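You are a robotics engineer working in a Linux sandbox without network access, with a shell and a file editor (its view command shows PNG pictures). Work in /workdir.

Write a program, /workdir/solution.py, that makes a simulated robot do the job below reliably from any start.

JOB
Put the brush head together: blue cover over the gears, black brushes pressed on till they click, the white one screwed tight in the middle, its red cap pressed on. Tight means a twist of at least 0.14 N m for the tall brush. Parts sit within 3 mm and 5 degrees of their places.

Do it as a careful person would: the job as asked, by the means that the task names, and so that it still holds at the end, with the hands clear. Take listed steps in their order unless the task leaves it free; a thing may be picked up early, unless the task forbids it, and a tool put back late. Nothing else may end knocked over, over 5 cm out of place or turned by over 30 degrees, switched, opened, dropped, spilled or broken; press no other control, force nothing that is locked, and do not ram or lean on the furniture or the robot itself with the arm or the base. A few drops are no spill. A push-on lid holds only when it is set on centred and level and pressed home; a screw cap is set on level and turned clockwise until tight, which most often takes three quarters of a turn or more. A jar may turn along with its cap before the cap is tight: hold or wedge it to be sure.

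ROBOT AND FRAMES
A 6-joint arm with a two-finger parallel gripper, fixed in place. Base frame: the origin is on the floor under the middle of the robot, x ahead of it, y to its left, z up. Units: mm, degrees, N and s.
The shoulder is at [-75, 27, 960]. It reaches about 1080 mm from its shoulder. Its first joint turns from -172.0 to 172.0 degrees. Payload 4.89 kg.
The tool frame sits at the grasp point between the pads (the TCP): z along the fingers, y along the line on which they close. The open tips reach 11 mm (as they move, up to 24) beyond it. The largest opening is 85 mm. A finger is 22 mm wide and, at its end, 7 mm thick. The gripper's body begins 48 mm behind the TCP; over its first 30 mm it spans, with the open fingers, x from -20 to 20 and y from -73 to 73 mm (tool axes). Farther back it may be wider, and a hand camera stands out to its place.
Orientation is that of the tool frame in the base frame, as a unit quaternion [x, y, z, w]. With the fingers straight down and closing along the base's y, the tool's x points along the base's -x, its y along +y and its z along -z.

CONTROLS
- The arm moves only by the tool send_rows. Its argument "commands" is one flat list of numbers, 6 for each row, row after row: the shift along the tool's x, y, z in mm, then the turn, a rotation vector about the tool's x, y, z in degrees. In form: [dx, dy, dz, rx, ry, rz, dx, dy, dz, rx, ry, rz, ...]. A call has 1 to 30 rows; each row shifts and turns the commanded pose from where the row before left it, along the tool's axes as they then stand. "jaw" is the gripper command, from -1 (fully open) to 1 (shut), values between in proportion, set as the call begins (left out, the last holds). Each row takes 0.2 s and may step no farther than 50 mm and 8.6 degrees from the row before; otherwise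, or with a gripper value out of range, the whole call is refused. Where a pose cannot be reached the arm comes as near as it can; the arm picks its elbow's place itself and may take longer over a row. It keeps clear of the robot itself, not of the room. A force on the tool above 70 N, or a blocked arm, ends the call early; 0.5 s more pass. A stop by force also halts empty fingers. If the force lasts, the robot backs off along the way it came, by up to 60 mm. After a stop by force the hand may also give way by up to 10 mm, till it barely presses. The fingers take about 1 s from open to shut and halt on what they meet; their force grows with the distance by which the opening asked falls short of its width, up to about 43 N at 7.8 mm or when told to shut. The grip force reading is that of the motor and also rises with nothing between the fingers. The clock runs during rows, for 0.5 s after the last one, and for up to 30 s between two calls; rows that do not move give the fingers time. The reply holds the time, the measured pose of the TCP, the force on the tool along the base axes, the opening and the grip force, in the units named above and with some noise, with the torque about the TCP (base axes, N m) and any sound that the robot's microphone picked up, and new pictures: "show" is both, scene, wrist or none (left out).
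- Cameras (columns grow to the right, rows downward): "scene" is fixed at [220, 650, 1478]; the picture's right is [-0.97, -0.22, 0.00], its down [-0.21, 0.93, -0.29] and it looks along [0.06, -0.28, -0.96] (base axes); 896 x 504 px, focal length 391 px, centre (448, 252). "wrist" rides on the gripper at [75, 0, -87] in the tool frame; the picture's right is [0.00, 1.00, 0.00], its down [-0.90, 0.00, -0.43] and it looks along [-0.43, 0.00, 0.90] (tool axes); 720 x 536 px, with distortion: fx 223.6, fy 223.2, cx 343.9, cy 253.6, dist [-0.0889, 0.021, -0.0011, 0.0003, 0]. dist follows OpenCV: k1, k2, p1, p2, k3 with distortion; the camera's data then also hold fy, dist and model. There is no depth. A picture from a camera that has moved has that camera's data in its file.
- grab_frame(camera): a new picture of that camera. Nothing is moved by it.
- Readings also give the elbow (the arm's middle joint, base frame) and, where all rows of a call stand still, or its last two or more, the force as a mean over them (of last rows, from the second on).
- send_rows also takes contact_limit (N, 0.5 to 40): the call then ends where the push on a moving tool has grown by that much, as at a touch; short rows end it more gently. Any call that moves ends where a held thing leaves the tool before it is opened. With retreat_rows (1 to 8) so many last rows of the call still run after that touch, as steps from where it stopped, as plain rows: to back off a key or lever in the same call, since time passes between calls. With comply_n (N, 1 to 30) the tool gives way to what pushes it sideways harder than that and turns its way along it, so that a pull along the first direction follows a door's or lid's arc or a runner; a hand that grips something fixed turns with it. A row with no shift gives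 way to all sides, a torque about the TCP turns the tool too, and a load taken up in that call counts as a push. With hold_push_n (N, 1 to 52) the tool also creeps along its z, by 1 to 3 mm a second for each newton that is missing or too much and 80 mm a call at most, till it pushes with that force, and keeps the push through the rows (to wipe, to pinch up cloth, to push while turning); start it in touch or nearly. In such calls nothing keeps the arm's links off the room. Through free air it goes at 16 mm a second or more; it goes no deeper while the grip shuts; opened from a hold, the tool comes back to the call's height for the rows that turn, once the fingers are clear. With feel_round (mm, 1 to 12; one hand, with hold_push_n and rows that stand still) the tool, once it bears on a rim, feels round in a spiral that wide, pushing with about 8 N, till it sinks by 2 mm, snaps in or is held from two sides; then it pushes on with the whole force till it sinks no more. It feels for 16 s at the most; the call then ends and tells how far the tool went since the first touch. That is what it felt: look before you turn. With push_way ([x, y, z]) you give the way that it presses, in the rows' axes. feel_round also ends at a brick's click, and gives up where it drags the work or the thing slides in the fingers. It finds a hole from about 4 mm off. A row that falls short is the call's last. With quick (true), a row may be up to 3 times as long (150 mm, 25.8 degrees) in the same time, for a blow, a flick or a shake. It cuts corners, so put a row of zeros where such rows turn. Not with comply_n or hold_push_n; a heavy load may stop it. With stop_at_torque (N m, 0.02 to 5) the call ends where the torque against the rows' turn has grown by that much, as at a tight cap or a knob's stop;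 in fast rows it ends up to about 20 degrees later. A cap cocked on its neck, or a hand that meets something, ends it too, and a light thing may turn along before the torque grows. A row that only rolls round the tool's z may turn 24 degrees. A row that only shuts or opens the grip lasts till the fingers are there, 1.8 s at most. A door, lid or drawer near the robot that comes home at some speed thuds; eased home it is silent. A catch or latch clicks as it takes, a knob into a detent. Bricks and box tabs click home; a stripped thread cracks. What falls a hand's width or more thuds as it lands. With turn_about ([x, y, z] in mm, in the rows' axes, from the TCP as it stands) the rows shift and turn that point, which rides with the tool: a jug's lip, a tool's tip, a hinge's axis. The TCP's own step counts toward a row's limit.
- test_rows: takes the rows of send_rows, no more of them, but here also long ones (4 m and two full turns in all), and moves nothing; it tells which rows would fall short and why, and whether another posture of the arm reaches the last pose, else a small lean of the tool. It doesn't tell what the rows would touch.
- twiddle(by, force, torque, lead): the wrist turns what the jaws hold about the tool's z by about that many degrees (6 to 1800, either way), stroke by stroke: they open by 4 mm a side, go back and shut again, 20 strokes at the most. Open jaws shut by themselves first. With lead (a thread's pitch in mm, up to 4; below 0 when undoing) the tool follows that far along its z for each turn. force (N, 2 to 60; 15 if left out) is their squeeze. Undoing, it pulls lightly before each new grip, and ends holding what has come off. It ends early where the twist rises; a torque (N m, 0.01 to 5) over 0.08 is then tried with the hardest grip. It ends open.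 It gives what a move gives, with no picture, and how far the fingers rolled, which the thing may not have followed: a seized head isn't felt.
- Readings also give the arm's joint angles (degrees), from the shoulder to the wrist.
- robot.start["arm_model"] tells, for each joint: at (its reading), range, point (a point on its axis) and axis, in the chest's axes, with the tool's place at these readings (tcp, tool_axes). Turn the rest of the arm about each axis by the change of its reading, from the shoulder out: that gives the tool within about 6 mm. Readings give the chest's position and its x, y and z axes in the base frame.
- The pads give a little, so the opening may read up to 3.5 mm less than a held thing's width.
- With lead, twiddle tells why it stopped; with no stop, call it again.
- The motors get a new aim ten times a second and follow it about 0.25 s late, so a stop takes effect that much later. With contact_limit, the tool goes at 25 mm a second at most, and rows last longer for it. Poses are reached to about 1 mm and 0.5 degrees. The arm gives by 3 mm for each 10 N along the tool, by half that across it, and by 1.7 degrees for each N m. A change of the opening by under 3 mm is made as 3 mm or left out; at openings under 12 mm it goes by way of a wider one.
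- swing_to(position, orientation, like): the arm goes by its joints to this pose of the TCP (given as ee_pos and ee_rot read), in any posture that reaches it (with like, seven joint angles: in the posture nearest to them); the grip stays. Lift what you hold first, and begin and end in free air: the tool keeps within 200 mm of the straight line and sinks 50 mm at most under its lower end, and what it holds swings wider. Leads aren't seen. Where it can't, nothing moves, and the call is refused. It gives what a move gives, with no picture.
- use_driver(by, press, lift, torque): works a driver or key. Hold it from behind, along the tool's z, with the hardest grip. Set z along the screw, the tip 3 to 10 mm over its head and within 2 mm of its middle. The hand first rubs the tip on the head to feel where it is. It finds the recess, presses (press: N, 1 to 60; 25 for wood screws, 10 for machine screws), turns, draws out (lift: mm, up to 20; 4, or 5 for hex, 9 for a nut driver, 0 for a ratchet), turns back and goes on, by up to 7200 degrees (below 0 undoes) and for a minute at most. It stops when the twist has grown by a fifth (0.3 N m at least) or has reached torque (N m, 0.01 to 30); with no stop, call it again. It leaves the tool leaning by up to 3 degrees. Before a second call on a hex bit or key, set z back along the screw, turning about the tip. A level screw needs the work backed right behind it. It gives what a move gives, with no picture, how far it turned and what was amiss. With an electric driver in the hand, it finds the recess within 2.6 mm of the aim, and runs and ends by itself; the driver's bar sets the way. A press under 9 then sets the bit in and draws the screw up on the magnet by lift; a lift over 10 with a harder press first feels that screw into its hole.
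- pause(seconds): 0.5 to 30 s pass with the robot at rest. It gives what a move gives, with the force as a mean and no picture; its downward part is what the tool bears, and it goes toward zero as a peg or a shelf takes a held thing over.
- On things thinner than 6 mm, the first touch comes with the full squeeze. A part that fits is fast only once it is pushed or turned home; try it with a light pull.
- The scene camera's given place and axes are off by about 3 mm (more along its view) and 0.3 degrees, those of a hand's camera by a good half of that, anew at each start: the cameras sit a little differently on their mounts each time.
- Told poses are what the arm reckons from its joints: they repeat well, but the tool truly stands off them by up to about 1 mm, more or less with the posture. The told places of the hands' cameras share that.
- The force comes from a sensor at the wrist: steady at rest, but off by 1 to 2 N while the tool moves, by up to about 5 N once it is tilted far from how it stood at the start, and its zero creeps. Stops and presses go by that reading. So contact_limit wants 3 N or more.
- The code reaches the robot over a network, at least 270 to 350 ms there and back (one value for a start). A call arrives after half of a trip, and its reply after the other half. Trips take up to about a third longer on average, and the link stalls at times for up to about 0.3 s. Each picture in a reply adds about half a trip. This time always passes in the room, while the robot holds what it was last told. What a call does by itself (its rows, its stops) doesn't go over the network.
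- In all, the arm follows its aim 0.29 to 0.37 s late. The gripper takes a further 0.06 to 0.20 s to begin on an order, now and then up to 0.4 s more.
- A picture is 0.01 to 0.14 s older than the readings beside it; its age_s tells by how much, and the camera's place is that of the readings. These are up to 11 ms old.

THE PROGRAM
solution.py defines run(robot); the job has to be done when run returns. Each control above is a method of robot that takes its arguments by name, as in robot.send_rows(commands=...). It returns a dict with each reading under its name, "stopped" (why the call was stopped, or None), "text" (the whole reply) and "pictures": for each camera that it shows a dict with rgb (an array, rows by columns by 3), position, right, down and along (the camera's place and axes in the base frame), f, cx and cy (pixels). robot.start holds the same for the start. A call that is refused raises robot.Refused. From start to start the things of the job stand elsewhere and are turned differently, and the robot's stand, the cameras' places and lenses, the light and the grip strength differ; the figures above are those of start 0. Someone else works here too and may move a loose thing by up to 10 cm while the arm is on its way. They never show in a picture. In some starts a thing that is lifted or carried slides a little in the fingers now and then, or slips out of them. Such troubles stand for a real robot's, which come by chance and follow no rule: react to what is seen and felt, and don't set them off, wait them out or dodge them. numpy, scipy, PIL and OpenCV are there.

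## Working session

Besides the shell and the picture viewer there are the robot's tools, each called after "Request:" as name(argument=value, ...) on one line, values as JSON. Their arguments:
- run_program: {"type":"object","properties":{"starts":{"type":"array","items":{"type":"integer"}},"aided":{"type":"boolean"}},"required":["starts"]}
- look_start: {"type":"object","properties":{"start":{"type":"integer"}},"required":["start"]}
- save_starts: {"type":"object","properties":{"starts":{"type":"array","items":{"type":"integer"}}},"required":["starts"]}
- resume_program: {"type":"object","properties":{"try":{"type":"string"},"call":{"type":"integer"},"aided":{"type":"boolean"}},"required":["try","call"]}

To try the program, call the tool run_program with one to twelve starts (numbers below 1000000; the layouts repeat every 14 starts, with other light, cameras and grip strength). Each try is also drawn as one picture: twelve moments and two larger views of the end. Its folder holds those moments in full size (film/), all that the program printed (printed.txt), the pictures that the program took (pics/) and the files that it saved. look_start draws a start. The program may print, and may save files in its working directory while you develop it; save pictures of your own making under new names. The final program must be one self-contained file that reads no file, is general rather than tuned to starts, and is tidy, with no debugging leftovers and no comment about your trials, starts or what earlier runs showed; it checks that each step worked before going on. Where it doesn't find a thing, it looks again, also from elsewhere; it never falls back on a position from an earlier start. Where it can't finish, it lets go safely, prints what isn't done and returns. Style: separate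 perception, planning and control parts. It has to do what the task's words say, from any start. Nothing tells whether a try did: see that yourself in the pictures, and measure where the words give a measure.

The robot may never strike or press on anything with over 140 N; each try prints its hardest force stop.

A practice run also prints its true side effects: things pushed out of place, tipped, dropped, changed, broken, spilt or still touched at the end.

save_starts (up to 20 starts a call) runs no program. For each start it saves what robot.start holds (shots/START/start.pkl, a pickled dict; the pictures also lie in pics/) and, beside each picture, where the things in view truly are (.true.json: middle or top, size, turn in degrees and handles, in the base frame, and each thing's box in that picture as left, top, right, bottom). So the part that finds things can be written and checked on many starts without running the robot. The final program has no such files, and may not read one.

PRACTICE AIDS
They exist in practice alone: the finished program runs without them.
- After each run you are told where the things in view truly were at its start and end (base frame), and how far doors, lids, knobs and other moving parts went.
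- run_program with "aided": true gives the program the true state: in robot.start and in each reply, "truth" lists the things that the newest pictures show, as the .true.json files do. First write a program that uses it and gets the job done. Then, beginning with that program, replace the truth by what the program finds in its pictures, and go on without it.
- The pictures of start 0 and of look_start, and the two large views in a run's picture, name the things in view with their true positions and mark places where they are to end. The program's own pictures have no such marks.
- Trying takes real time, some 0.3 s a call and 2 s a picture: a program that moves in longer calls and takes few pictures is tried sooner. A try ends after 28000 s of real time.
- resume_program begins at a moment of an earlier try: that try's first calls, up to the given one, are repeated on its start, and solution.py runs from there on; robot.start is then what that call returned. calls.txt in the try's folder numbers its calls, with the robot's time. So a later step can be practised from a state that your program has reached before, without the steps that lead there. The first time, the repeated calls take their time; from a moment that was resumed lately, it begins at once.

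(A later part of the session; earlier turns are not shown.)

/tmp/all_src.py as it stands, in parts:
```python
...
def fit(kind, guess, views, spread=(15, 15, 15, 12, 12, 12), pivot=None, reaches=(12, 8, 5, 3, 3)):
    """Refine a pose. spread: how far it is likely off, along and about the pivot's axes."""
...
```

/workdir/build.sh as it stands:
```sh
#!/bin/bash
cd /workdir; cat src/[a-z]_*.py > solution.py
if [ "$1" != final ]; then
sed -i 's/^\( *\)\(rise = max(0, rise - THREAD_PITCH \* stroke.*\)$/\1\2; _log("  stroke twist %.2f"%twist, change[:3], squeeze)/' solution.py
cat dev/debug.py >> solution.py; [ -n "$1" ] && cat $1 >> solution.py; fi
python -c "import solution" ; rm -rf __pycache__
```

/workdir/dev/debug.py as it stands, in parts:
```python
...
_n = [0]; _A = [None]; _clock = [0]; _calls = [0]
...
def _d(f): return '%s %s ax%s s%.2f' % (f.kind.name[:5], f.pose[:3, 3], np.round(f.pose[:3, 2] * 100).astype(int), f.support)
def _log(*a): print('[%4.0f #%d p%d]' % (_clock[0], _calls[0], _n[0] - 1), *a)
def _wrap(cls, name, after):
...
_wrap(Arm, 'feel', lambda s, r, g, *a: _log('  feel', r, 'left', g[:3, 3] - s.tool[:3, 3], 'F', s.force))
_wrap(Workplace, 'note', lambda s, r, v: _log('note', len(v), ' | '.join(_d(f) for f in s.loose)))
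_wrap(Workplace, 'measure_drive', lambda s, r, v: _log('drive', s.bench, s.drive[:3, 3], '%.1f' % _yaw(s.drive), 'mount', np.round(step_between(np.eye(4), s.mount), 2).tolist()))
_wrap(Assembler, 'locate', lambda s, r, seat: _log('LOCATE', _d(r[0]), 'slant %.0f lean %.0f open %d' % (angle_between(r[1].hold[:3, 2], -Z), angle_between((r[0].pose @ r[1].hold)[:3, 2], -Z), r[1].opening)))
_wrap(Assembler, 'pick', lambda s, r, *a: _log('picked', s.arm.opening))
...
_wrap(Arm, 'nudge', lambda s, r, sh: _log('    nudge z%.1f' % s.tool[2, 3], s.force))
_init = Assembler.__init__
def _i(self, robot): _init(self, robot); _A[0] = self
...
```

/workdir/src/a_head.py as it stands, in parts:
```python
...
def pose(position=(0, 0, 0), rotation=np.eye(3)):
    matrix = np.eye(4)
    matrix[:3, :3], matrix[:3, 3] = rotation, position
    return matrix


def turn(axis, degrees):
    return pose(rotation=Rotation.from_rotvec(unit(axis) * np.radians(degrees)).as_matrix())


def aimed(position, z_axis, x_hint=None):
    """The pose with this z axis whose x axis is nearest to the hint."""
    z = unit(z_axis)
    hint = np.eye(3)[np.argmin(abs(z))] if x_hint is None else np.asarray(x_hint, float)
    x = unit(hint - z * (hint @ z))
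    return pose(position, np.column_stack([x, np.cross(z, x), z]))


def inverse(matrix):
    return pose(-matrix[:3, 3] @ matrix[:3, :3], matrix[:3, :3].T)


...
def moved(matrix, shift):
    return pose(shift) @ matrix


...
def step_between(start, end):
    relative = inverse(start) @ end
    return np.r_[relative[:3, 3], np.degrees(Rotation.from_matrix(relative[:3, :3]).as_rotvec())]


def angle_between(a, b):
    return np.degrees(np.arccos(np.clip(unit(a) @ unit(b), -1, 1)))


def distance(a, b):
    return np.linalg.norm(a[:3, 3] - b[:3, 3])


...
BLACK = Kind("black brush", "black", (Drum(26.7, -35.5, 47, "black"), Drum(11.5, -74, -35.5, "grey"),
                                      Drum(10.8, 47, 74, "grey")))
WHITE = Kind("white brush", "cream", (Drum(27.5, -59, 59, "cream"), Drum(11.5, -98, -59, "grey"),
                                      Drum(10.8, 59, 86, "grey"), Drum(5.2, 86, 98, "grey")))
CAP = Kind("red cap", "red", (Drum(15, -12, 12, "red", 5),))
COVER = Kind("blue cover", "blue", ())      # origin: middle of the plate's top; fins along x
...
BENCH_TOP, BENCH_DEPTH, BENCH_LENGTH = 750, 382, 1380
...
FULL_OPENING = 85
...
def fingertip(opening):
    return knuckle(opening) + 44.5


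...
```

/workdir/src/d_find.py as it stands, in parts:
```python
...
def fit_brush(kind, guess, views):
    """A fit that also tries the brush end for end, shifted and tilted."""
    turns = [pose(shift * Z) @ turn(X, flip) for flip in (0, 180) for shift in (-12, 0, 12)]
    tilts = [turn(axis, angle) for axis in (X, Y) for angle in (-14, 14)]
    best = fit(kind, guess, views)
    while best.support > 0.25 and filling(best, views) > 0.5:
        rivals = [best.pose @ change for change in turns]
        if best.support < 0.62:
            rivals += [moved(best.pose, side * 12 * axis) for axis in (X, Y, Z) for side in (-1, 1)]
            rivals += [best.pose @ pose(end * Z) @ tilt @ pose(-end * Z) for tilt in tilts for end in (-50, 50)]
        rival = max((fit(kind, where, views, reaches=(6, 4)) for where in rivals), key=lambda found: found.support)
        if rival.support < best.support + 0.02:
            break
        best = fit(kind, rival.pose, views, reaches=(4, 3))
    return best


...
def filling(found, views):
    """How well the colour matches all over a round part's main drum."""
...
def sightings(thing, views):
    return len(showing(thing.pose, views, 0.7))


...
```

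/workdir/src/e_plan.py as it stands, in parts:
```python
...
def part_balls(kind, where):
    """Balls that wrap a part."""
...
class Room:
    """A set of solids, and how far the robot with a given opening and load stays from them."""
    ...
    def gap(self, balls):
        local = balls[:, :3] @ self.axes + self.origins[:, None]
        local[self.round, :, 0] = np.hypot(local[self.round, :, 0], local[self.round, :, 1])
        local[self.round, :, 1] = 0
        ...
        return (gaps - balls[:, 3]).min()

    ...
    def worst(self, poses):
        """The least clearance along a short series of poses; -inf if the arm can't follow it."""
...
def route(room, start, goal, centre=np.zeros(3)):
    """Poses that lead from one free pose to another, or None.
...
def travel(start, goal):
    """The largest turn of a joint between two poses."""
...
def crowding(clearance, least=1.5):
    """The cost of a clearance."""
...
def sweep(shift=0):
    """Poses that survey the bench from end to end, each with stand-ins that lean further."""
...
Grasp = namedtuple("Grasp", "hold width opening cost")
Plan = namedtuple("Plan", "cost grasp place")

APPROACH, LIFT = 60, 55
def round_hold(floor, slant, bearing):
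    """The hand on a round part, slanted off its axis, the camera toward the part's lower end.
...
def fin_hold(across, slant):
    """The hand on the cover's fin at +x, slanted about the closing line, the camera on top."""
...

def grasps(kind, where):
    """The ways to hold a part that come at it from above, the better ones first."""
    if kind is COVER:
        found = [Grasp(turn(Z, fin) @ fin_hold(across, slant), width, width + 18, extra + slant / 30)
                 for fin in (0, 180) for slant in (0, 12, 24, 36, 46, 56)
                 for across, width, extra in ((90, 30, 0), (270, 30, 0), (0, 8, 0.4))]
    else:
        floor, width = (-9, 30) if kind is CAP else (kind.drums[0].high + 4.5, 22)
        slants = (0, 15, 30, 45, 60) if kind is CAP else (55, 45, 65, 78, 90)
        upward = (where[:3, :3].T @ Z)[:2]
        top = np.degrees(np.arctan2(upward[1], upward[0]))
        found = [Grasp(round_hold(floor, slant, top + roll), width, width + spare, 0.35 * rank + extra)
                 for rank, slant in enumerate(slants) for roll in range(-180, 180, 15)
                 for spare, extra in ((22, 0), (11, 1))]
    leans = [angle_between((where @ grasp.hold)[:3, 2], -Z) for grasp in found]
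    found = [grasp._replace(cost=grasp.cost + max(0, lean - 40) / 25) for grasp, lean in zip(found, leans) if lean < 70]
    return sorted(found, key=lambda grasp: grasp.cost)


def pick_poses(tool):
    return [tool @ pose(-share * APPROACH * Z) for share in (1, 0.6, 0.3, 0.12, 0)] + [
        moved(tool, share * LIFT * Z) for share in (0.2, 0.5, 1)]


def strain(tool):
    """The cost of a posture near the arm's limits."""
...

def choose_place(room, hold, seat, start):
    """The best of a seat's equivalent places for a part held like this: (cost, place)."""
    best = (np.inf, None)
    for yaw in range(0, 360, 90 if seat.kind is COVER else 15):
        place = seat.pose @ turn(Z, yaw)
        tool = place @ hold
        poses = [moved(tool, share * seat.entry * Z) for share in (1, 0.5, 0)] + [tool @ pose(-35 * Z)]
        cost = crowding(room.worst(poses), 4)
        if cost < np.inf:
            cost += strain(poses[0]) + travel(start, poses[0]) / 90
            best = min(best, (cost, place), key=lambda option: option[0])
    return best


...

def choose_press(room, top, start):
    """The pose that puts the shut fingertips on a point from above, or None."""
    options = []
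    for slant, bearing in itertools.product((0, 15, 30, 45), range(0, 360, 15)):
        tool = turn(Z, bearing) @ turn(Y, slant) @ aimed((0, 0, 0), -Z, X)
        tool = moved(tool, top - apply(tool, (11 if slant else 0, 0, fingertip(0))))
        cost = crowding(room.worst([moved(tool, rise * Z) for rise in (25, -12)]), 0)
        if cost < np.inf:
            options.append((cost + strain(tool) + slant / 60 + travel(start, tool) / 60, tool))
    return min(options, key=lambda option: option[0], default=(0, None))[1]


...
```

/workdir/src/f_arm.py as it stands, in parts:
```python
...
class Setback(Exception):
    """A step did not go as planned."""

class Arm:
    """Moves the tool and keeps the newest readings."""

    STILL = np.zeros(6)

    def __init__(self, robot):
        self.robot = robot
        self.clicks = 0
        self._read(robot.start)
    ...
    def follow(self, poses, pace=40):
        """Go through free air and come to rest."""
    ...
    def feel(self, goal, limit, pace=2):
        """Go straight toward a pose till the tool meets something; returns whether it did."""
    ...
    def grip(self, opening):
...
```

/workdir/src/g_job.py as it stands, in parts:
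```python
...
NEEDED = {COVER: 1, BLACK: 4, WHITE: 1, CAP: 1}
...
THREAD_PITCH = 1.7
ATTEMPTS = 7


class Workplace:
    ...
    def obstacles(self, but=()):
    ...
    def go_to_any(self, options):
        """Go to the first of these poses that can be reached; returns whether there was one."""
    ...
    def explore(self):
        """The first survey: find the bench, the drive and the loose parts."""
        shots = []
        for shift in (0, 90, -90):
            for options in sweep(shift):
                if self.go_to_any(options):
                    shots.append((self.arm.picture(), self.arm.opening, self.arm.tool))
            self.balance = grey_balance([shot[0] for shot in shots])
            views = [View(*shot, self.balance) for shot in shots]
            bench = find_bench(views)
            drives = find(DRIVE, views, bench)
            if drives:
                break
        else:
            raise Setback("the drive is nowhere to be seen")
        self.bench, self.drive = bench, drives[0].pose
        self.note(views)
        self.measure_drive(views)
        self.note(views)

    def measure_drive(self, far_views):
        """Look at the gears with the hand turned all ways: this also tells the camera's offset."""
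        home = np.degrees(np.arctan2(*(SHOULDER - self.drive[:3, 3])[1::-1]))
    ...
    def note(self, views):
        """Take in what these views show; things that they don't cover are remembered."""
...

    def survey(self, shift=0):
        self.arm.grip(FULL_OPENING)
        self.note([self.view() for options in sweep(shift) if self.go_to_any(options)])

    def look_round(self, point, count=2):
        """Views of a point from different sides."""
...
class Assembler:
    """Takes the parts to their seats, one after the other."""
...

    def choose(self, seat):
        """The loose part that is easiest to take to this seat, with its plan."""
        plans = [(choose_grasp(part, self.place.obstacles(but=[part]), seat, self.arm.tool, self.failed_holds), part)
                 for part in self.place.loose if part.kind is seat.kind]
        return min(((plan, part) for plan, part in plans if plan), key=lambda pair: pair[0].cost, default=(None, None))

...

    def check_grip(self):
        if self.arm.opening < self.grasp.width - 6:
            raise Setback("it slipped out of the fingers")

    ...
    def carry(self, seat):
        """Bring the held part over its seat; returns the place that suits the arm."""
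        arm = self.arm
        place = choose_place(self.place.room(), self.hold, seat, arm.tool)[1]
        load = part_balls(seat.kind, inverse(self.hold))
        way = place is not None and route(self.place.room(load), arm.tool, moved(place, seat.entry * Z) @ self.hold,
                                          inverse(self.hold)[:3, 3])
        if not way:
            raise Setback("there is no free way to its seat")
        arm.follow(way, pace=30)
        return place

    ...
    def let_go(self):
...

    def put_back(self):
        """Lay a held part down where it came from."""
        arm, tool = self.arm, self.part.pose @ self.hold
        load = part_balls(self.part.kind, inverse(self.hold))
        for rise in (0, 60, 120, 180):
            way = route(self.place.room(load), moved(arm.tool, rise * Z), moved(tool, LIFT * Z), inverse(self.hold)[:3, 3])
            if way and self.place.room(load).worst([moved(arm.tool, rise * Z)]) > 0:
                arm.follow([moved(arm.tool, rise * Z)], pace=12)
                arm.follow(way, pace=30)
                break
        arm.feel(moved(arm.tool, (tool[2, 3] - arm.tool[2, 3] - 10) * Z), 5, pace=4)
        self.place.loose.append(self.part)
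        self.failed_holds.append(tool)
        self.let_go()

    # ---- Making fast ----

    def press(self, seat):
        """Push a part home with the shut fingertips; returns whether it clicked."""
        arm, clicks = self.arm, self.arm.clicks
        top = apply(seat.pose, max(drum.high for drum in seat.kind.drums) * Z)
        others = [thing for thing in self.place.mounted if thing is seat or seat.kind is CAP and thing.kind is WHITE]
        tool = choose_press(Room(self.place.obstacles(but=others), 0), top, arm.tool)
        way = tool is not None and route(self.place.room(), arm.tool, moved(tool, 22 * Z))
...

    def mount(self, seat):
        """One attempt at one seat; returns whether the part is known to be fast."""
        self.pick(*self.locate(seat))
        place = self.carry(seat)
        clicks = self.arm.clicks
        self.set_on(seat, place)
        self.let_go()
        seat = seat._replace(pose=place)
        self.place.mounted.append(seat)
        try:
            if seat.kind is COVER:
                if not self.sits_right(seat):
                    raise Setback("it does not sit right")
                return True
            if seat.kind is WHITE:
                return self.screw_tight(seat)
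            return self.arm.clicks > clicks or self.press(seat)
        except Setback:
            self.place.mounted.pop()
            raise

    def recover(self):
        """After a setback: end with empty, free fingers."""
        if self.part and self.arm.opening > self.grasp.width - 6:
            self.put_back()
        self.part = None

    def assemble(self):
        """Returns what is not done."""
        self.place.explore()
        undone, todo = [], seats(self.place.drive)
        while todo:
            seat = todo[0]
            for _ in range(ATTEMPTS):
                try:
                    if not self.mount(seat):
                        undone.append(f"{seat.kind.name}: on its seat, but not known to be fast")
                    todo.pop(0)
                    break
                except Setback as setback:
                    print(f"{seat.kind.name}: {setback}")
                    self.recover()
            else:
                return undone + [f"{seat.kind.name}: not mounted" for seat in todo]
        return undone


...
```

View /tmp/a.png

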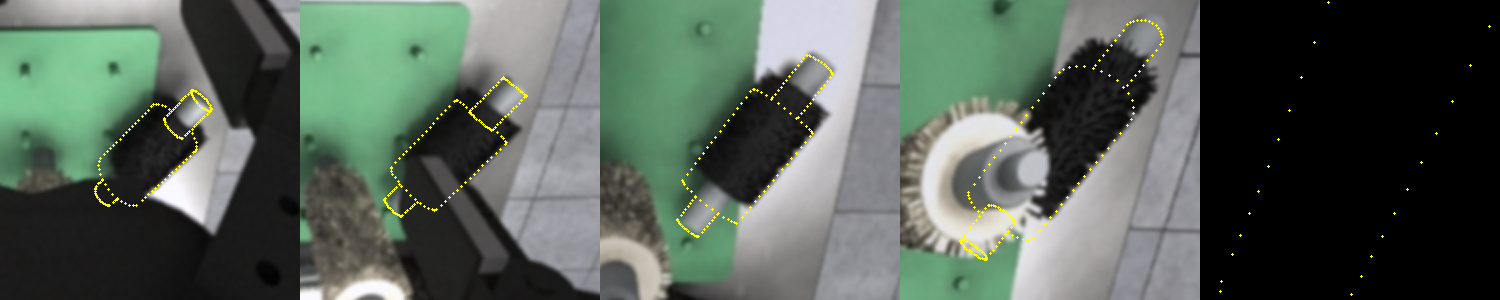

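```bash
cd /workdir && python - <<'EOF'
p='src/d_find.py'; s=open(p).read()
s=s.replace("""    best = fit(kind, guess, views)
    while best.support > 0.25""","""    best = fit(kind, guess, views)
    if best.support < 0.35 and filling(best, views) > 0.65:
        rivals = [fit(kind, aimed(guess[:3, 3], turn(Z, yaw)[:3, 0]), views) for yaw in range(0, 180, 30)]
        best = max(best, *rivals, key=lambda found: found.support)
    while best.support > 0.25""")
open(p,'w').write(s)

p='src/e_plan.py'; s=open(p).read()
a=s.index('def grasps(kind'); b=s.index('def pick_poses')
s=s[:a]+'''def bearing_of(direction):
    return np.degrees(np.arctan2(direction[1], direction[0]))


def from_above(found, where):
    """The grasps that come at a part from above, the better ones first."""
    leans = [angle_between((where @ grasp.hold)[:3, 2], -Z) for grasp in found]
    found = [grasp._replace(cost=grasp.cost + max(0, lean - 40) / 25) for grasp, lean in zip(found, leans) if lean < 70]
    return sorted(found, key=lambda grasp: grasp.cost)


def mounting_grasps(kind, where):
    """The ways to hold a part by its top so that it can be set on its seat."""
    if kind is COVER:
        return from_above([Grasp(turn(Z, fin) @ fin_hold(across, slant), width, width + 18, extra + slant / 30)
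                           for fin in (0, 180) for slant in (0, 12, 24, 36, 46, 56)
                           for across, width, extra in ((90, 30, 0), (270, 30, 0), (0, 8, 0.4))], where)
    floor, width = (-9, 30) if kind is CAP else (kind.drums[0].high + 4.5, 22)
    slants = (0, 15, 30, 45, 60) if kind is CAP else (55, 45, 65, 78, 90)
    top = bearing_of(where[2, :3])
    return from_above([Grasp(round_hold(floor, slant, top + roll), width, width + spare, 0.35 * rank + extra)
                       for rank, slant in enumerate(slants) for roll in range(-180, 180, 15)
                       for spare, extra in ((22, 0), (11, 1))], where)


def side_grasps(kind, where):
    """The ways to hold a round part anywhere along it, good only for laying it down elsewhere."""
    found, top = [], bearing_of(where[2, :3])
    for drum in kind.drums[:2]:
        width = 2 * drum.radius
        heights = np.linspace(drum.low + 12, drum.high - 12, int((drum.high - drum.low) / 25) + 1)
        for height, slant, roll, flip in itertools.product(heights, (90, 65, 115, 135), range(-180, 180, 20), (0, 180)):
            tool = turn(Z, top + roll) @ turn(Y, slant) @ aimed((0, 0, 0), -Z, X) @ turn(Z, flip)
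            hold = moved(tool, height * Z) @ pose(((3 if kind is CAP else 9) - fingertip(width)) * Z)
            found.append(Grasp(hold, width, width + 14, (abs(height) + abs(slant - 90) + abs(roll) / 2) / 50))
    return from_above(found, where)


'''+s[b:]
a=s.index('def choose_place'); b=s.index('def choose_press')
s=s[:a]+'''def choose_place(seat, room, hold, start):
    """The best of a seat's equivalent places for a part held like this: (cost, place)."""
    best = (np.inf, None)
    for yaw in range(0, 360, 90 if seat.kind is COVER else 15):
        place = seat.pose @ turn(Z, yaw)
        tool = place @ hold
        poses = [moved(tool, share * seat.entry * Z) for share in (1, 0.5, 0)] + [tool @ pose(-35 * Z)]
        cost = crowding(room.worst(poses), 4)
        if cost < np.inf:
            cost += strain(poses[0]) + travel(start, poses[0]) / 90
            best = min(best, (cost, place), key=lambda option: option[0])
    return best


def choose_spot(kind, bench, room, hold, start):
    """A clear spot on the bench to lay a round part held like this, its top toward free room: (cost, place)."""
    spots = [np.array([x, y, BENCH_TOP + kind.drums[0].radius]) for x in np.arange(bench.front + 90, bench.back - 70, 35)
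             for y in np.arange(bench.end + 120, 780, 35)]
    for spot in sorted(spots, key=lambda spot: np.linalg.norm(spot - start[:3, 3])):
        for yaw in sorted(range(0, 360, 30), key=lambda yaw: -turn(Z, yaw)[:3, 0] @ (start @ inverse(hold))[:3, 2]):
            lying = aimed(spot, turn(Z, yaw)[:3, 0], Z)
            place = lying @ turn(Z, -bearing_of(-hold[:3, 2]))
            regrasp = lying @ round_hold(kind.drums[0].high + 4.5, 55, 0)
            if (room.gap(part_balls(kind, moved(place, 30 * Z))) > 25 and room.worst(pick_poses(place @ hold)) > 1.5
                    and room.worst([moved(regrasp, 20 * Z), regrasp @ pose(-APPROACH * Z)]) > 20):
                return 1, place
    return np.inf, None


def choose_grasp(part, grasps, others, destination, start, failed):
    """The best plan to take a part somewhere, unlike the tool poses that have failed, or None.

    destination(room, hold, start) gives the cost and the place for the part.
    """
    best, rooms = Plan(np.inf, part, None, None), {}
    for grasp in grasps(part.kind, part.pose):
        if grasp.cost + 1 >= best.cost:
            break
        tool = part.pose @ grasp.hold
        room = rooms.get(grasp.opening) or rooms.setdefault(grasp.opening, Room(others, grasp.opening))
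        cost = grasp.cost + crowding(room.worst([tool]))
        cost += 3 * sum(np.linalg.norm(step_between(tool, other)) < 20 for other in failed)
        if cost + 1 < best.cost:
            cost += crowding(room.worst(pick_poses(tool))) - crowding(room.worst([tool]))
        if cost + 1 < best.cost:
            extra, place = destination(room, grasp.hold, tool)
            cost += extra + strain(moved(tool, LIFT * Z)) + travel(start, tool) / 400
            best = min(best, Plan(cost, part, grasp, place), key=lambda plan: plan.cost)
    return best if best.grasp else None


'''+s[b:]
s=s.replace('Plan = namedtuple("Plan", "cost grasp place")','Plan = namedtuple("Plan", "cost part grasp place aside", defaults=[False])')
open(p,'w').write(s)

p='src/g_job.py'; s=open(p).read()
s=s.replace("""        self.measure_drive(views)
        self.note(views)
""","""        self.measure_drive(views)
        self.note(views)
        if len(self.loose) < sum(NEEDED.values()):
            self.survey(-70, views)
""")
s=s.replace("""    def survey(self, shift=0):
        self.arm.grip(FULL_OPENING)
        self.note([self.view() for options in sweep(shift) if self.go_to_any(options)])
""","""    def survey(self, shift, earlier=()):
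        self.arm.grip(FULL_OPENING)
        self.note([*earlier] + [self.view() for options in sweep(shift) if self.go_to_any(options)])
""")
a=s.index('    def choose(self, seat)'); b=s.index('    def check_grip')
s=s[:a]+'''    def best_plan(self, parts, grasps, destination):
        plans = [choose_grasp(part, grasps, self.place.obstacles(but=[part]), destination(part), self.arm.tool,
                              self.failed_holds) for part in parts]
        return min(filter(None, plans), key=lambda plan: plan.cost, default=None)

    def choose(self, seat):
        """The easiest way to take a part to this seat; else to lay one, or a brush next to one, aside."""
        parts = [part for part in self.place.loose if part.kind is seat.kind]
        direct = self.best_plan(parts, mounting_grasps, lambda part: partial(choose_place, seat))
        if direct and direct.cost < AWKWARD:
            return direct
        neighbours = [thing for thing in self.place.loose if thing.kind in (BLACK, WHITE)
                      and any(0 < distance(thing.pose, part.pose) < 130 for part in parts)]
        for group in (parts, [] if direct else neighbours):
            aside = self.best_plan(group, side_grasps, lambda part: partial(choose_spot, part.kind, self.place.bench))
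            if aside and (not direct or aside.cost + 3 < direct.cost):
                return aside._replace(aside=True)
        return direct

    def locate(self, seat):
        """A plan for this seat from fresh views: first of where a part was seen, then of the whole bench."""
        for shift in (None, 0, 80, -80):
            if shift is not None:
                self.place.survey(shift)
            plan = self.choose(seat)
            for _ in range(3):
                known = [plan.part] if plan else [thing for thing in self.place.loose if thing.kind is seat.kind]
                if not known:
                    break
                self.place.note(self.place.look_round(known[0].pose[:3, 3]))
                plan = self.choose(seat)
                if not plan:
                    break
                if sightings(plan.part, self.place.views) >= 2:
                    return plan
        raise DeadEnd("none is in sight and within reach")

    def pick(self, plan):
        arm, part, grasp = self.arm, plan.part, plan.grasp
        arm.grip(grasp.opening)
        way = route(self.place.room(), arm.tool, pick_poses(part.pose @ grasp.hold)[0])
        if not way:
            self.failed_holds.append(part.pose @ grasp.hold)
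            raise Setback("there is no free way to it")
        arm.follow(way)
        view = self.place.view()
        where = fit(part.kind, part.pose, self.place.views + [view], (3, 3, 3, 3, 3, 3), reaches=(4, 3)).pose
        if fit(part.kind, where, [view], (1, 1, 1, 1, 1, 1), reaches=(4, 3)).support < 0.35:
            raise Setback("it is not where it was")
        tool = where @ grasp.hold
        arm.follow([tool @ pose(-0.8 * APPROACH * Z)])
        arm.feel(tool, 6, pace=4)
        if distance(arm.tool, tool) < 3:
            arm.grip(25 if part.kind is CAP else max(0, grasp.width - 22))
            if grasp.width - 5 < arm.opening < grasp.width + 3:
                self.part, self.grasp, self.hold = part, grasp, inverse(where) @ arm.tool
                self.place.loose = [thing for thing in self.place.loose if thing is not part]
                arm.follow([moved(arm.tool, LIFT * Z)], pace=12)
                self.check_grip()
                return
            arm.grip(grasp.opening)
        self.failed_holds.append(tool)
        arm.follow([tool @ pose(-APPROACH * Z)], pace=15)
        raise Setback("the fingers did not get hold of it")

'''+s[b:]
s=s.replace("choose_place(self.place.room(), self.hold, seat, arm.tool)[1]","choose_place(seat, self.place.room(), self.hold, arm.tool)[1]")
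a=s.index('    def put_back'); b=s.index('    # ---- Making fast')
s=s[:a]+'''    def lay_down(self, place):
        """Lay the held part down on the bench."""
        arm, tool = self.arm, place @ self.hold
        room = self.place.room(part_balls(self.part.kind, inverse(self.hold)))
        for rise in (0, 60, 120, 180):
            start = moved(arm.tool, rise * Z)
            way = room.worst([start]) > 0 and route(room, start, moved(tool, LIFT * Z), inverse(self.hold)[:3, 3])
            if way:
                arm.follow([start], pace=12)
                arm.follow(way, pace=30)
                break
        arm.feel(moved(arm.tool, (tool[2, 3] - arm.tool[2, 3] - 10) * Z), 4, pace=4)
        self.place.loose.append(self.part._replace(pose=arm.tool @ inverse(self.hold)))
        self.let_go()

'''+s[b:]
a=s.index('    def mount(self'); b=s.index('        place = self.carry(seat)')
s=s[:a]+'''    def mount(self, seat):
        """One attempt at one seat; returns whether the part is known to be fast."""
        plan = self.locate(seat)
        self.pick(plan)
        if plan.aside:
            self.lay_down(plan.place)
            raise Setback("it had to be laid where it can be held")
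'''+s[b:]
s=s.replace("""            self.put_back()
""","""            self.failed_holds.append(self.part.pose @ self.hold)
            self.lay_down(self.part.pose)
""")
s=s.replace("""                except Setback as setback:
                    print(f"{seat.kind.name}: {setback}")
                    self.recover()
""","""                except Setback as setback:
                    print(f"{seat.kind.name}: {setback}")
                    self.recover()
                    if isinstance(setback, DeadEnd):
                        return undone + [f"{seat.kind.name}: not mounted" for seat in todo]
""")
s=s.replace("ATTEMPTS = 7\n","ATTEMPTS = 7\nAWKWARD = 8\n")
open(p,'w').write(s)
p='src/f_arm.py'; s=open(p).read()
s=s.replace('''class Arm:''','''class DeadEnd(Setback):
    """A step failed in a way that trying again won't mend."""


class Arm:''')
open(p,'w').write(s)
p='dev/debug.py'; s=open(p).read()
s=s.replace("""_log('LOCATE', _d(r[0]), 'slant %.0f lean %.0f open %d' % (angle_between(r[1].hold[:3, 2], -Z), angle_between((r[0].pose @ r[1].hold)[:3, 2], -Z), r[1].opening)))""",
"""_log('LOCATE', _d(r.part), 'cost %.1f slant %.0f lean %.0f open %d' % (r.cost, angle_between(r.grasp.hold[:3, 2], -Z), angle_between((r.part.pose @ r.grasp.hold)[:3, 2], -Z), r.grasp.opening), 'ASIDE %s' % r.place[:3, 3] if r.aside else ''))""")
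s=s.replace("_log('note', len(v), ' | '.join(_d(f) for f in s.loose))","_log('note', len(v), len(s.loose), ' | '.join(_d(f) for f in s.loose if sightings(f, v) > 1))")
s=s.replace("""_init = Assembler.__init__""","""_init = Assembler.__init__""")
s+='''_run = run
def run(robot):
    try: _run(robot)
    finally: print('.\\n' * 60 + 'END %d s %d calls' % (_clock[0], _calls[0]))
'''
open(p,'w').write(s)
EOF
./build.sh
```

```text
(no output)
```

Request:
run_program(starts=[16], aided=true)

```text
start 16: the program ran to its end; ended at 874 s after 360 calls; force stops 0; side effects: none; picture: runs/015_start16/film.png
truly, at the start (base frame, mm): brush drive middle [480.0, 660.0, 786.0], turned -90.0 degrees; gear cover middle [412.0, 919.0, 778.0], turned -90.0 degrees; short brush middle [542.0, 509.0, 785.0], turned -139.0 degrees; short brush middle [486.0, 341.0, 784.0], turned -16.0 degrees; short brush middle [340.0, 567.0, 777.0], turned 90.0 degrees; short brush middle [631.0, 344.0, 777.0], turned 42.0 degrees; tall brush middle [332.0, 488.0, 782.0], turned 108.0 degrees; bumper cap middle [445.0, 487.0, 770.0], turned -37.0 degrees; brush head brush board middle [470.0, 415.0, 762.0], turned -90.0 degrees
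truly, at the end (base frame, mm): brush drive middle [480.0, 660.0, 786.0], turned -90.0 degrees; gear cover middle [480.0, 660.0, 795.0], turned -90.0 degrees; short brush middle [523.0, 703.0, 864.0], turned -162.0 degrees; short brush middle [437.0, 703.0, 864.0], turned -108.0 degrees; short brush middle [523.0, 617.0, 864.0], turned 176.0 degrees; short brush middle [437.0, 617.0, 864.0], turned 78.0 degrees; tall brush middle [480.0, 660.0, 888.0], turned 73.0 degrees; bumper cap middle [480.0, 660.0, 986.0], turned -64.0 degrees; brush head cover board middle [470.0, 870.0, 758.0], turned -90.0 degrees; brush head brush board middle [470.0, 415.0, 762.0], turned -90.0 degrees; water glass middle [820.0, 804.0, 903.0], turned -178.0 degrees; water glass middle [821.0, 896.0, 903.0], turned -178.0 degrees
truly, parts that move: cutlery burnisher power switch turns from 0 (shut) to 90 (open) degrees: 90 at the start, 90 to 90 on the way, 90 at the end; cutlery burnisher lid turns from 0 (shut) to 83 (open) degrees: -0 at the start, -0 to -0 on the way, -0 at the end
60 n72 [-1.9  0.3 -0.4  0.2  4.1  0. ] at [ 481.4  662.4 1062.6]
[ 619 #259 p51]   hold s0.59 n71 [-2.3 -0.  -1.1  0.3  4.9 -0. ] at [ 478.7  660.5 1062.3]
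[ 625 #262 p52]   hold s0.46 n73 [-2.6  0.4 -1.2  0.7  5.5  0. ] at [478.2 660.9 917.9]
[ 631 #264 p52]   feel True left [ 0.6  0.3 -8.2] F [-5.6 -2.  -0.3]
[ 635 #266 p52]     nudge z972.9 [-2.9  0.  -0. ]
[ 636 #267 p52]   unloaded [-0.1 -0.1  0.6]
[ 636 #267 p52] set on 3.2 q [ 60.4  47.4  91.5 205.1 132.8  17. ]
[ 650 #272 p52]   feel False left [-0.5 -0.1 -0.4] F [-0.8  0.3  1. ]
[ 661 #276 p52]   stroke twist 0.04 [ 2.6 -0.3  0.5] 3.5
[ 676 #281 p52]   stroke twist 0.04 [ 3.2 -0.7  2.4] 3.5
[ 692 #286 p52]   stroke twist 0.03 [4.1 1.5 0. ] 3.5
[ 707 #291 p52]   stroke twist 0.04 [ 3.  -0.4 -0. ] 3.5
[ 722 #296 p52]   stroke twist 0.03 [2.6 0.1 0.2] 3.5
[ 737 #301 p52]   stroke twist 0.04 [ 2.5 -0.5  0.6] 3.5
[ 753 #306 p52]   stroke twist 0.04 [ 2.5 -0.7 -0.1] 3.5
[ 768 #311 p52]   stroke twist 0.03 [3.  0.  0.3] 3.5
[ 783 #316 p52]   stroke twist 0.21 [4.5 2.5 0. ] 3.5
[ 796 #321 p52]   stroke twist 0.20 [ 1.6 -0.9  1.8] 3.5
[ 798 #322 p52] screwed True
[ 805 #326 p54] note 2 1 red c [444.2 487.7 769.8] ax[ -4   6 100] s0.72
[ 805 #326 p54] LOCATE red c [444.2 487.7 769.8] ax[ -4   6 100] s0.72 cost 2.6 slant 15 lean 11 open 52 
[ 818 #331 p55]   feel False left [ 0.2  0.6 -0.1] F [-0.2 -0.4  1.1]
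[ 823 #333 p55] picked 28.3
[ 829 #336 p56]   hold s0.58 n21 [-1.8  2.6 -2.7 -0.9 -0.5 -0. ] at [ 478.6  663.8 1023.3]
[ 831 #338 p57]   hold s0.62 n20 [-3.   3.5 -3.6 -0.1  0.3  0.2] at [ 478.1  662.1 1025.2]
[ 835 #341 p58]   hold s0.66 n22 [-2.6  2.8 -3.6  1.5  1.5  0.3] at [ 478.2  659.5 1008.2]
[ 841 #343 p58]   feel True left [ 0.2 -1.4 -5.2] F [-0.1  0.8  2.1]
[ 844 #345 p58]     nudge z1007.4 [-0.6  1.1  1.3]
[ 846 #346 p58]   unloaded [0.2 1.2 0.7]
[ 846 #346 p58] set on 0.4 q [ 44.   34.4  67.6 110.   79.6 -52. ]
[ 858 #351 p58]   feel True left [-0.4 -0.9 -9.8] F [-0.6  0.6  2. ]
[ 860 #352 p58]     nudge z1023.8 [-0.7  0.3  6.3]
[ 861 #353 p58]     nudge z1023.7 [-0.8  0.4 10.1]
[ 863 #354 p58] heard: snap
[ 863 #354 p58]     nudge z1022.6 [-1.5  0.6 12.5]
[ 867 #356 p58]     nudge z1022.7 [-0.7  0.7  4.1]
[ 870 #358 p58]     nudge z1022.7 [-0.5  0.7  1.9]
[ 872 #359 p58]   unloaded [0.3 0.4 0.7]
[ 874 #360 p58] pressed True
The brush head is assembled.
.
.
.
.
.
.
.
.
.
.
.
.
.
.
.
.
.
.
.
.
.
.
.
.
.
.
.
.
.
.
.
.
.
.
.
.
.
.
.
.
.
.
.
.
.
.
.
.
.
.
.
.
.
.
.
.
.
.
.
.
END 873 s 360 calls
```

```bash
cd /workdir && python - <<'EOF'
p='dev/debug.py'; s=open(p).read()
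s=s[:s.index('_run = run')]
s=s.replace("def _log(*a): print('[%4.0f #%d p%d]' % (_clock[0], _calls[0], _n[0] - 1), *a)","""_print = print
def _log(*a): _print('[%4.0f #%d p%d]' % (_clock[0], _calls[0], _n[0] - 1), *a, file=open('log.txt', 'a'))
def print(*a): _log('PRINT', *a); _print(*a)""")
open(p,'w').write(s)
EOF
grep -v "nudge\|unloaded\|^\.$" runs/015_start16/printed.txt | head -75 | cut -c1-230
```

```text
[  18 #12 p5] note 6 7 blue  [411.2 922.1 766.7] ax[ -1  -8 100] s0.87 | black [485.6 342.2 779.8] ax[28 96 -1] s0.83 | black [631.6 345.3 773.4] ax[-68  73  -1] s0.82 | black [542.  509.9 781.4] ax[ 65 -76  -1] s0.81 | black [339
[  59 #22 p9] drive Bench(front=284.0, back=666.0, end=-28.0) [478.7 660.7 782. ] 0.1 mount [0.19, -1.06, -2.07, -0.31, 0.11, 0.01]
[  59 #22 p9] note 6 7 blue  [410.6 920.5 771.2] ax[ -2  -8 100] s0.87 | black [484.9 342.2 782.1] ax[28 96 -1] s0.82 | black [630.7 345.5 775.3] ax[-68  73   0] s0.82 | black [541.1 509.8 784.2] ax[ 65 -76  -2] s0.81 | black [338
[  73 #27 p11] note 2 7 blue  [410.4 920.7 770.5] ax[ -2  -8 100] s0.86
[  73 #27 p11] LOCATE blue  [410.4 920.7 770.5] ax[ -2  -8 100] s0.86 cost 2.0 slant 12 lean 17 open 48 
[  92 #32 p12]   feel False left [ 0.3 -0.2  0.9] F [-0.5 -0.3 -0.1]
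[  97 #34 p12] picked 30.0
[ 103 #37 p13]   hold s0.69 n124 [0.4 0.3 0.6 0.  0.1 0.2] at [479.  660.5 861.4]
[ 107 #40 p14]   hold s0.71 n122 [ 0.3  0.5  0.8 -0.1  0.3  0.3] at [478.3 661.1 836.1]
[ 116 #42 p14]   feel True left [-0.1 -0.7 -6. ] F [-0.7 -0.9  1.3]
[ 117 #43 p14] set on 0.8 q [ 48.5  41.9  85.7 136.4  82.4 139.2]
[ 135 #53 p18] note 2 6 black [540.5 509.1 782.4] ax[ 65 -76  -1] s0.75 | black [338.4 567.9 775.3] ax[100   1   0] s0.71 | white [331.9 489.  781. ] ax[93 36  7] s0.72 | red c [443.8 487.6 769.7] ax[14  6 99] s0.77
[ 135 #53 p18] LOCATE black [540.5 509.1 782.4] ax[ 65 -76  -1] s0.75 cost 0.7 slant 55 lean 38 open 44 
[ 152 #58 p19]   feel False left [ 0.2 -0.2  0.5] F [ 0.  -0.6  0.2]
[ 156 #60 p19] picked 21.6
[ 163 #63 p20]   hold s0.67 n107 [ 2.1 -0.9 -0.1 -0.8 -0.3 -0.2] at [519.8 703.7 929.2]
[ 167 #66 p21]   hold s0.64 n106 [ 3.  -0.8 -0.1 -1.2  0.8 -0.2] at [521.3 702.7 905.5]
[ 175 #68 p21]   feel True left [-0.9 -0.4 -6. ] F [-1.4 -0.1  1. ]
[ 176 #69 p21] set on 1.0 q [ 53.3  44.1  87.7 183.1 109.   13.5]
[ 188 #74 p21]   feel True left [ 0.5  0.1 -9.6] F [-1.4  0.1  0.7]
[ 199 #80 p21] heard: snap
[ 213 #88 p21] pressed True
[ 221 #92 p23] note 2 5 black [485.3 342.  783.4] ax[28 96  0] s0.79 | red c [443.9 487.9 769.6] ax[ -6 -19  98] s0.77
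[ 221 #92 p23] LOCATE black [485.3 342.  783.4] ax[28 96  0] s0.79 cost 0.9 slant 55 lean 35 open 44 
[ 241 #97 p24]   feel False left [-0.6 -0.1 -0. ] F [-0.5  1.9  2. ]
[ 246 #99 p24] picked 21.6
[ 254 #102 p25]   hold s0.59 n104 [-0.5 -0.3 -0.2  0.1  2.3 -0.1] at [437.3 704.  928.6]
[ 256 #104 p26]   hold s0.63 n110 [-2.7 -0.7 -3.9 -0.1  3.3 -0.2] at [437.8 703.  925.2]
[ 258 #106 p27]   hold s0.68 n111 [-2.  -0.7 -3.5 -0.1  3.6 -0.2] at [435.7 703.6 929.8]
[ 262 #109 p28]   hold s0.69 n110 [-2.5 -0.4 -4.2  0.   3.3 -0.2] at [436.6 702.2 905.7]
[ 270 #111 p28]   feel True left [ 0.1 -0.1 -6. ] F [-2.1  0.7  0.9]
[ 271 #112 p28] set on 1.0 q [ 62.9  41.3  87.9 169.4 125.1  34.5]
[ 284 #117 p28]   feel True left [-0.1 -0.1 -9.6] F [-1.7  0.9  1. ]
[ 294 #123 p28] heard: snap
[ 305 #129 p28] pressed True
[ 314 #133 p30] note 2 4 black [630.9 344.7 774.8] ax[-68  74  -1] s0.76
[ 314 #133 p30] LOCATE black [630.9 344.7 774.8] ax[-68  74  -1] s0.76 cost 1.3 slant 55 lean 36 open 44 
[ 340 #139 p31]   feel False left [ 0.5 -0.3 -0.2] F [-1.6  1.7  1.1]
[ 344 #141 p31] picked 21.6
[ 348 #142 p31] STOPPED stopped in row 13: the held thing left the tool; the commanded pose is now the measured one
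black brush: stopped in row 13: the held thing left the tool; the commanded pose is now the measured one
[ 356 #146 p33] note 2 3 black [338.5 568.7 775. ] ax[100   1  -1] s0.68 | white [330.8 489.2 780. ] ax[93 35  7] s0.72 | red c [443.7 488.3 769.6] ax[ -4   8 100] s0.72
[ 356 #146 p33] LOCATE black [338.5 568.7 775. ] ax[100   1  -1] s0.68 cost 2.1 slant 90 lean 1 open 37 ASIDE [584.  477.  776.7]
[ 375 #151 p34]   feel False left [1.  0.4 0. ] F [-1.   0.6  0.8]
[ 379 #153 p34] picked 23.5
[ 390 #156 p34]   feel True left [ 0.2  0.2 -9.5] F [-0.3  0.2  1. ]
black brush: it had to be laid where it can be held
[ 400 #162 p36] note 2 4 black [579.8 476.6 775.9] ax[   0 -100    0] s0.80 | black [626.6 583.9 775.7] ax[-20  98  -2] s0.77 | white [331.1 488.8 780.8] ax[93 36  7] s0.66 | red c [444.2 487.6 770.7] ax[  6  -3 100] s0.78
[ 400 #162 p36] LOCATE black [579.8 476.6 775.9] ax[   0 -100    0] s0.80 cost 1.7 slant 55 lean 38 open 44 
[ 420 #168 p37]   feel False left [-0.1  0.1 -0.2] F [-0.3 -0.9  1. ]
[ 425 #170 p37] picked 22.1
[ 432 #173 p38]   hold s0.63 n106 [ 1.   0.9 -1.3 -0.6  0.2 -0. ] at [519.7 618.3 927.5]
[ 436 #176 p39]   hold s0.62 n108 [ 0.9  1.  -1.5 -1.1  0.6  0.1] at [520.7 619.5 905.3]
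[ 444 #178 p39]   feel True left [-0.3  0.1 -5.1] F [-2.3  1.   1.6]
[ 446 #179 p39] set on 0.1 q [ 56.1  41.1  90.1 168.8 132.2  41.7]
[ 458 #184 p39]   feel True left [-0.3  0.1 -9.3] F [-2.   0.8  1.2]
[ 472 #192 p39] heard: snap
[ 483 #198 p39] pressed True
[ 490 #202 p41] note 2 3 black [626.1 584.  775.5] ax[-20  98  -1] s0.81
[ 490 #202 p41] LOCATE black [626.1 584.  775.5] ax[-20  98  -1] s0.81 cost 4.4 slant 78 lean 13 open 44 
[ 515 #208 p42]   feel False left [ 0.5 -0.2  0.2] F [-0.6  1.   1.5]
[ 520 #210 p42] picked 21.6
[ 528 #213 p43]   hold s0.58 n81 [ 1.1 -0.4 -2.1 -0.4  1.4 -0.3] at [435.9 619.  926.7]
[ 532 #216 p44]   hold s0.61 n81 [ 3.9 -0.3 -0.9  0.2 -2.2 -0.2] at [434.2 617.7 907.1]
[ 534 #218 p45]   hold s0.60 n82 [ 3.5 -0.3 -1.1  0.3 -2.1 -0.2] at [436.1 618.8 906.2]
[ 539 #220 p45]   feel True left [  0.2   0.5 -37.3] F [-2.3  0.5  1.5]
[ 540 #222 p46]   hold s0.59 n79 [ 4.4 -0.4 -1.   0.3 -2.8 -0.2] at [432.1 617.3 906.4]
[ 548 #224 p46]   feel True left [-0.1  0.8 -7. ] F [-2.1  0.6  2.3]
[ 550 #225 p46] set on 2.0 q [ 63.   52.5  98.9 228.1 136.8  10.1]
[ 562 #230 p46]   feel True left [-0.   0.1 -9.6] F [-1.7 -0.8  1.8]
[ 575 #237 p46] heard: snap
[ 586 #243 p46] pressed True
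[ 593 #247 p48] note 2 2 white [331.  489.6 779.8] ax[93 36  6] s0.73 | red c [444.6 488.1 769.4] ax[-12  -3  99] s0.76
[ 593 #247 p48] LOCATE white [331.  489.6 779.8] ax[93 36  6] s0.73 cost 5.8 slant 78 lean 9 open 44 
[ 604 #252 p49]   feel False left [-0.2 -0.1 -0. ] F [-0.4  0.1  1.4]
```

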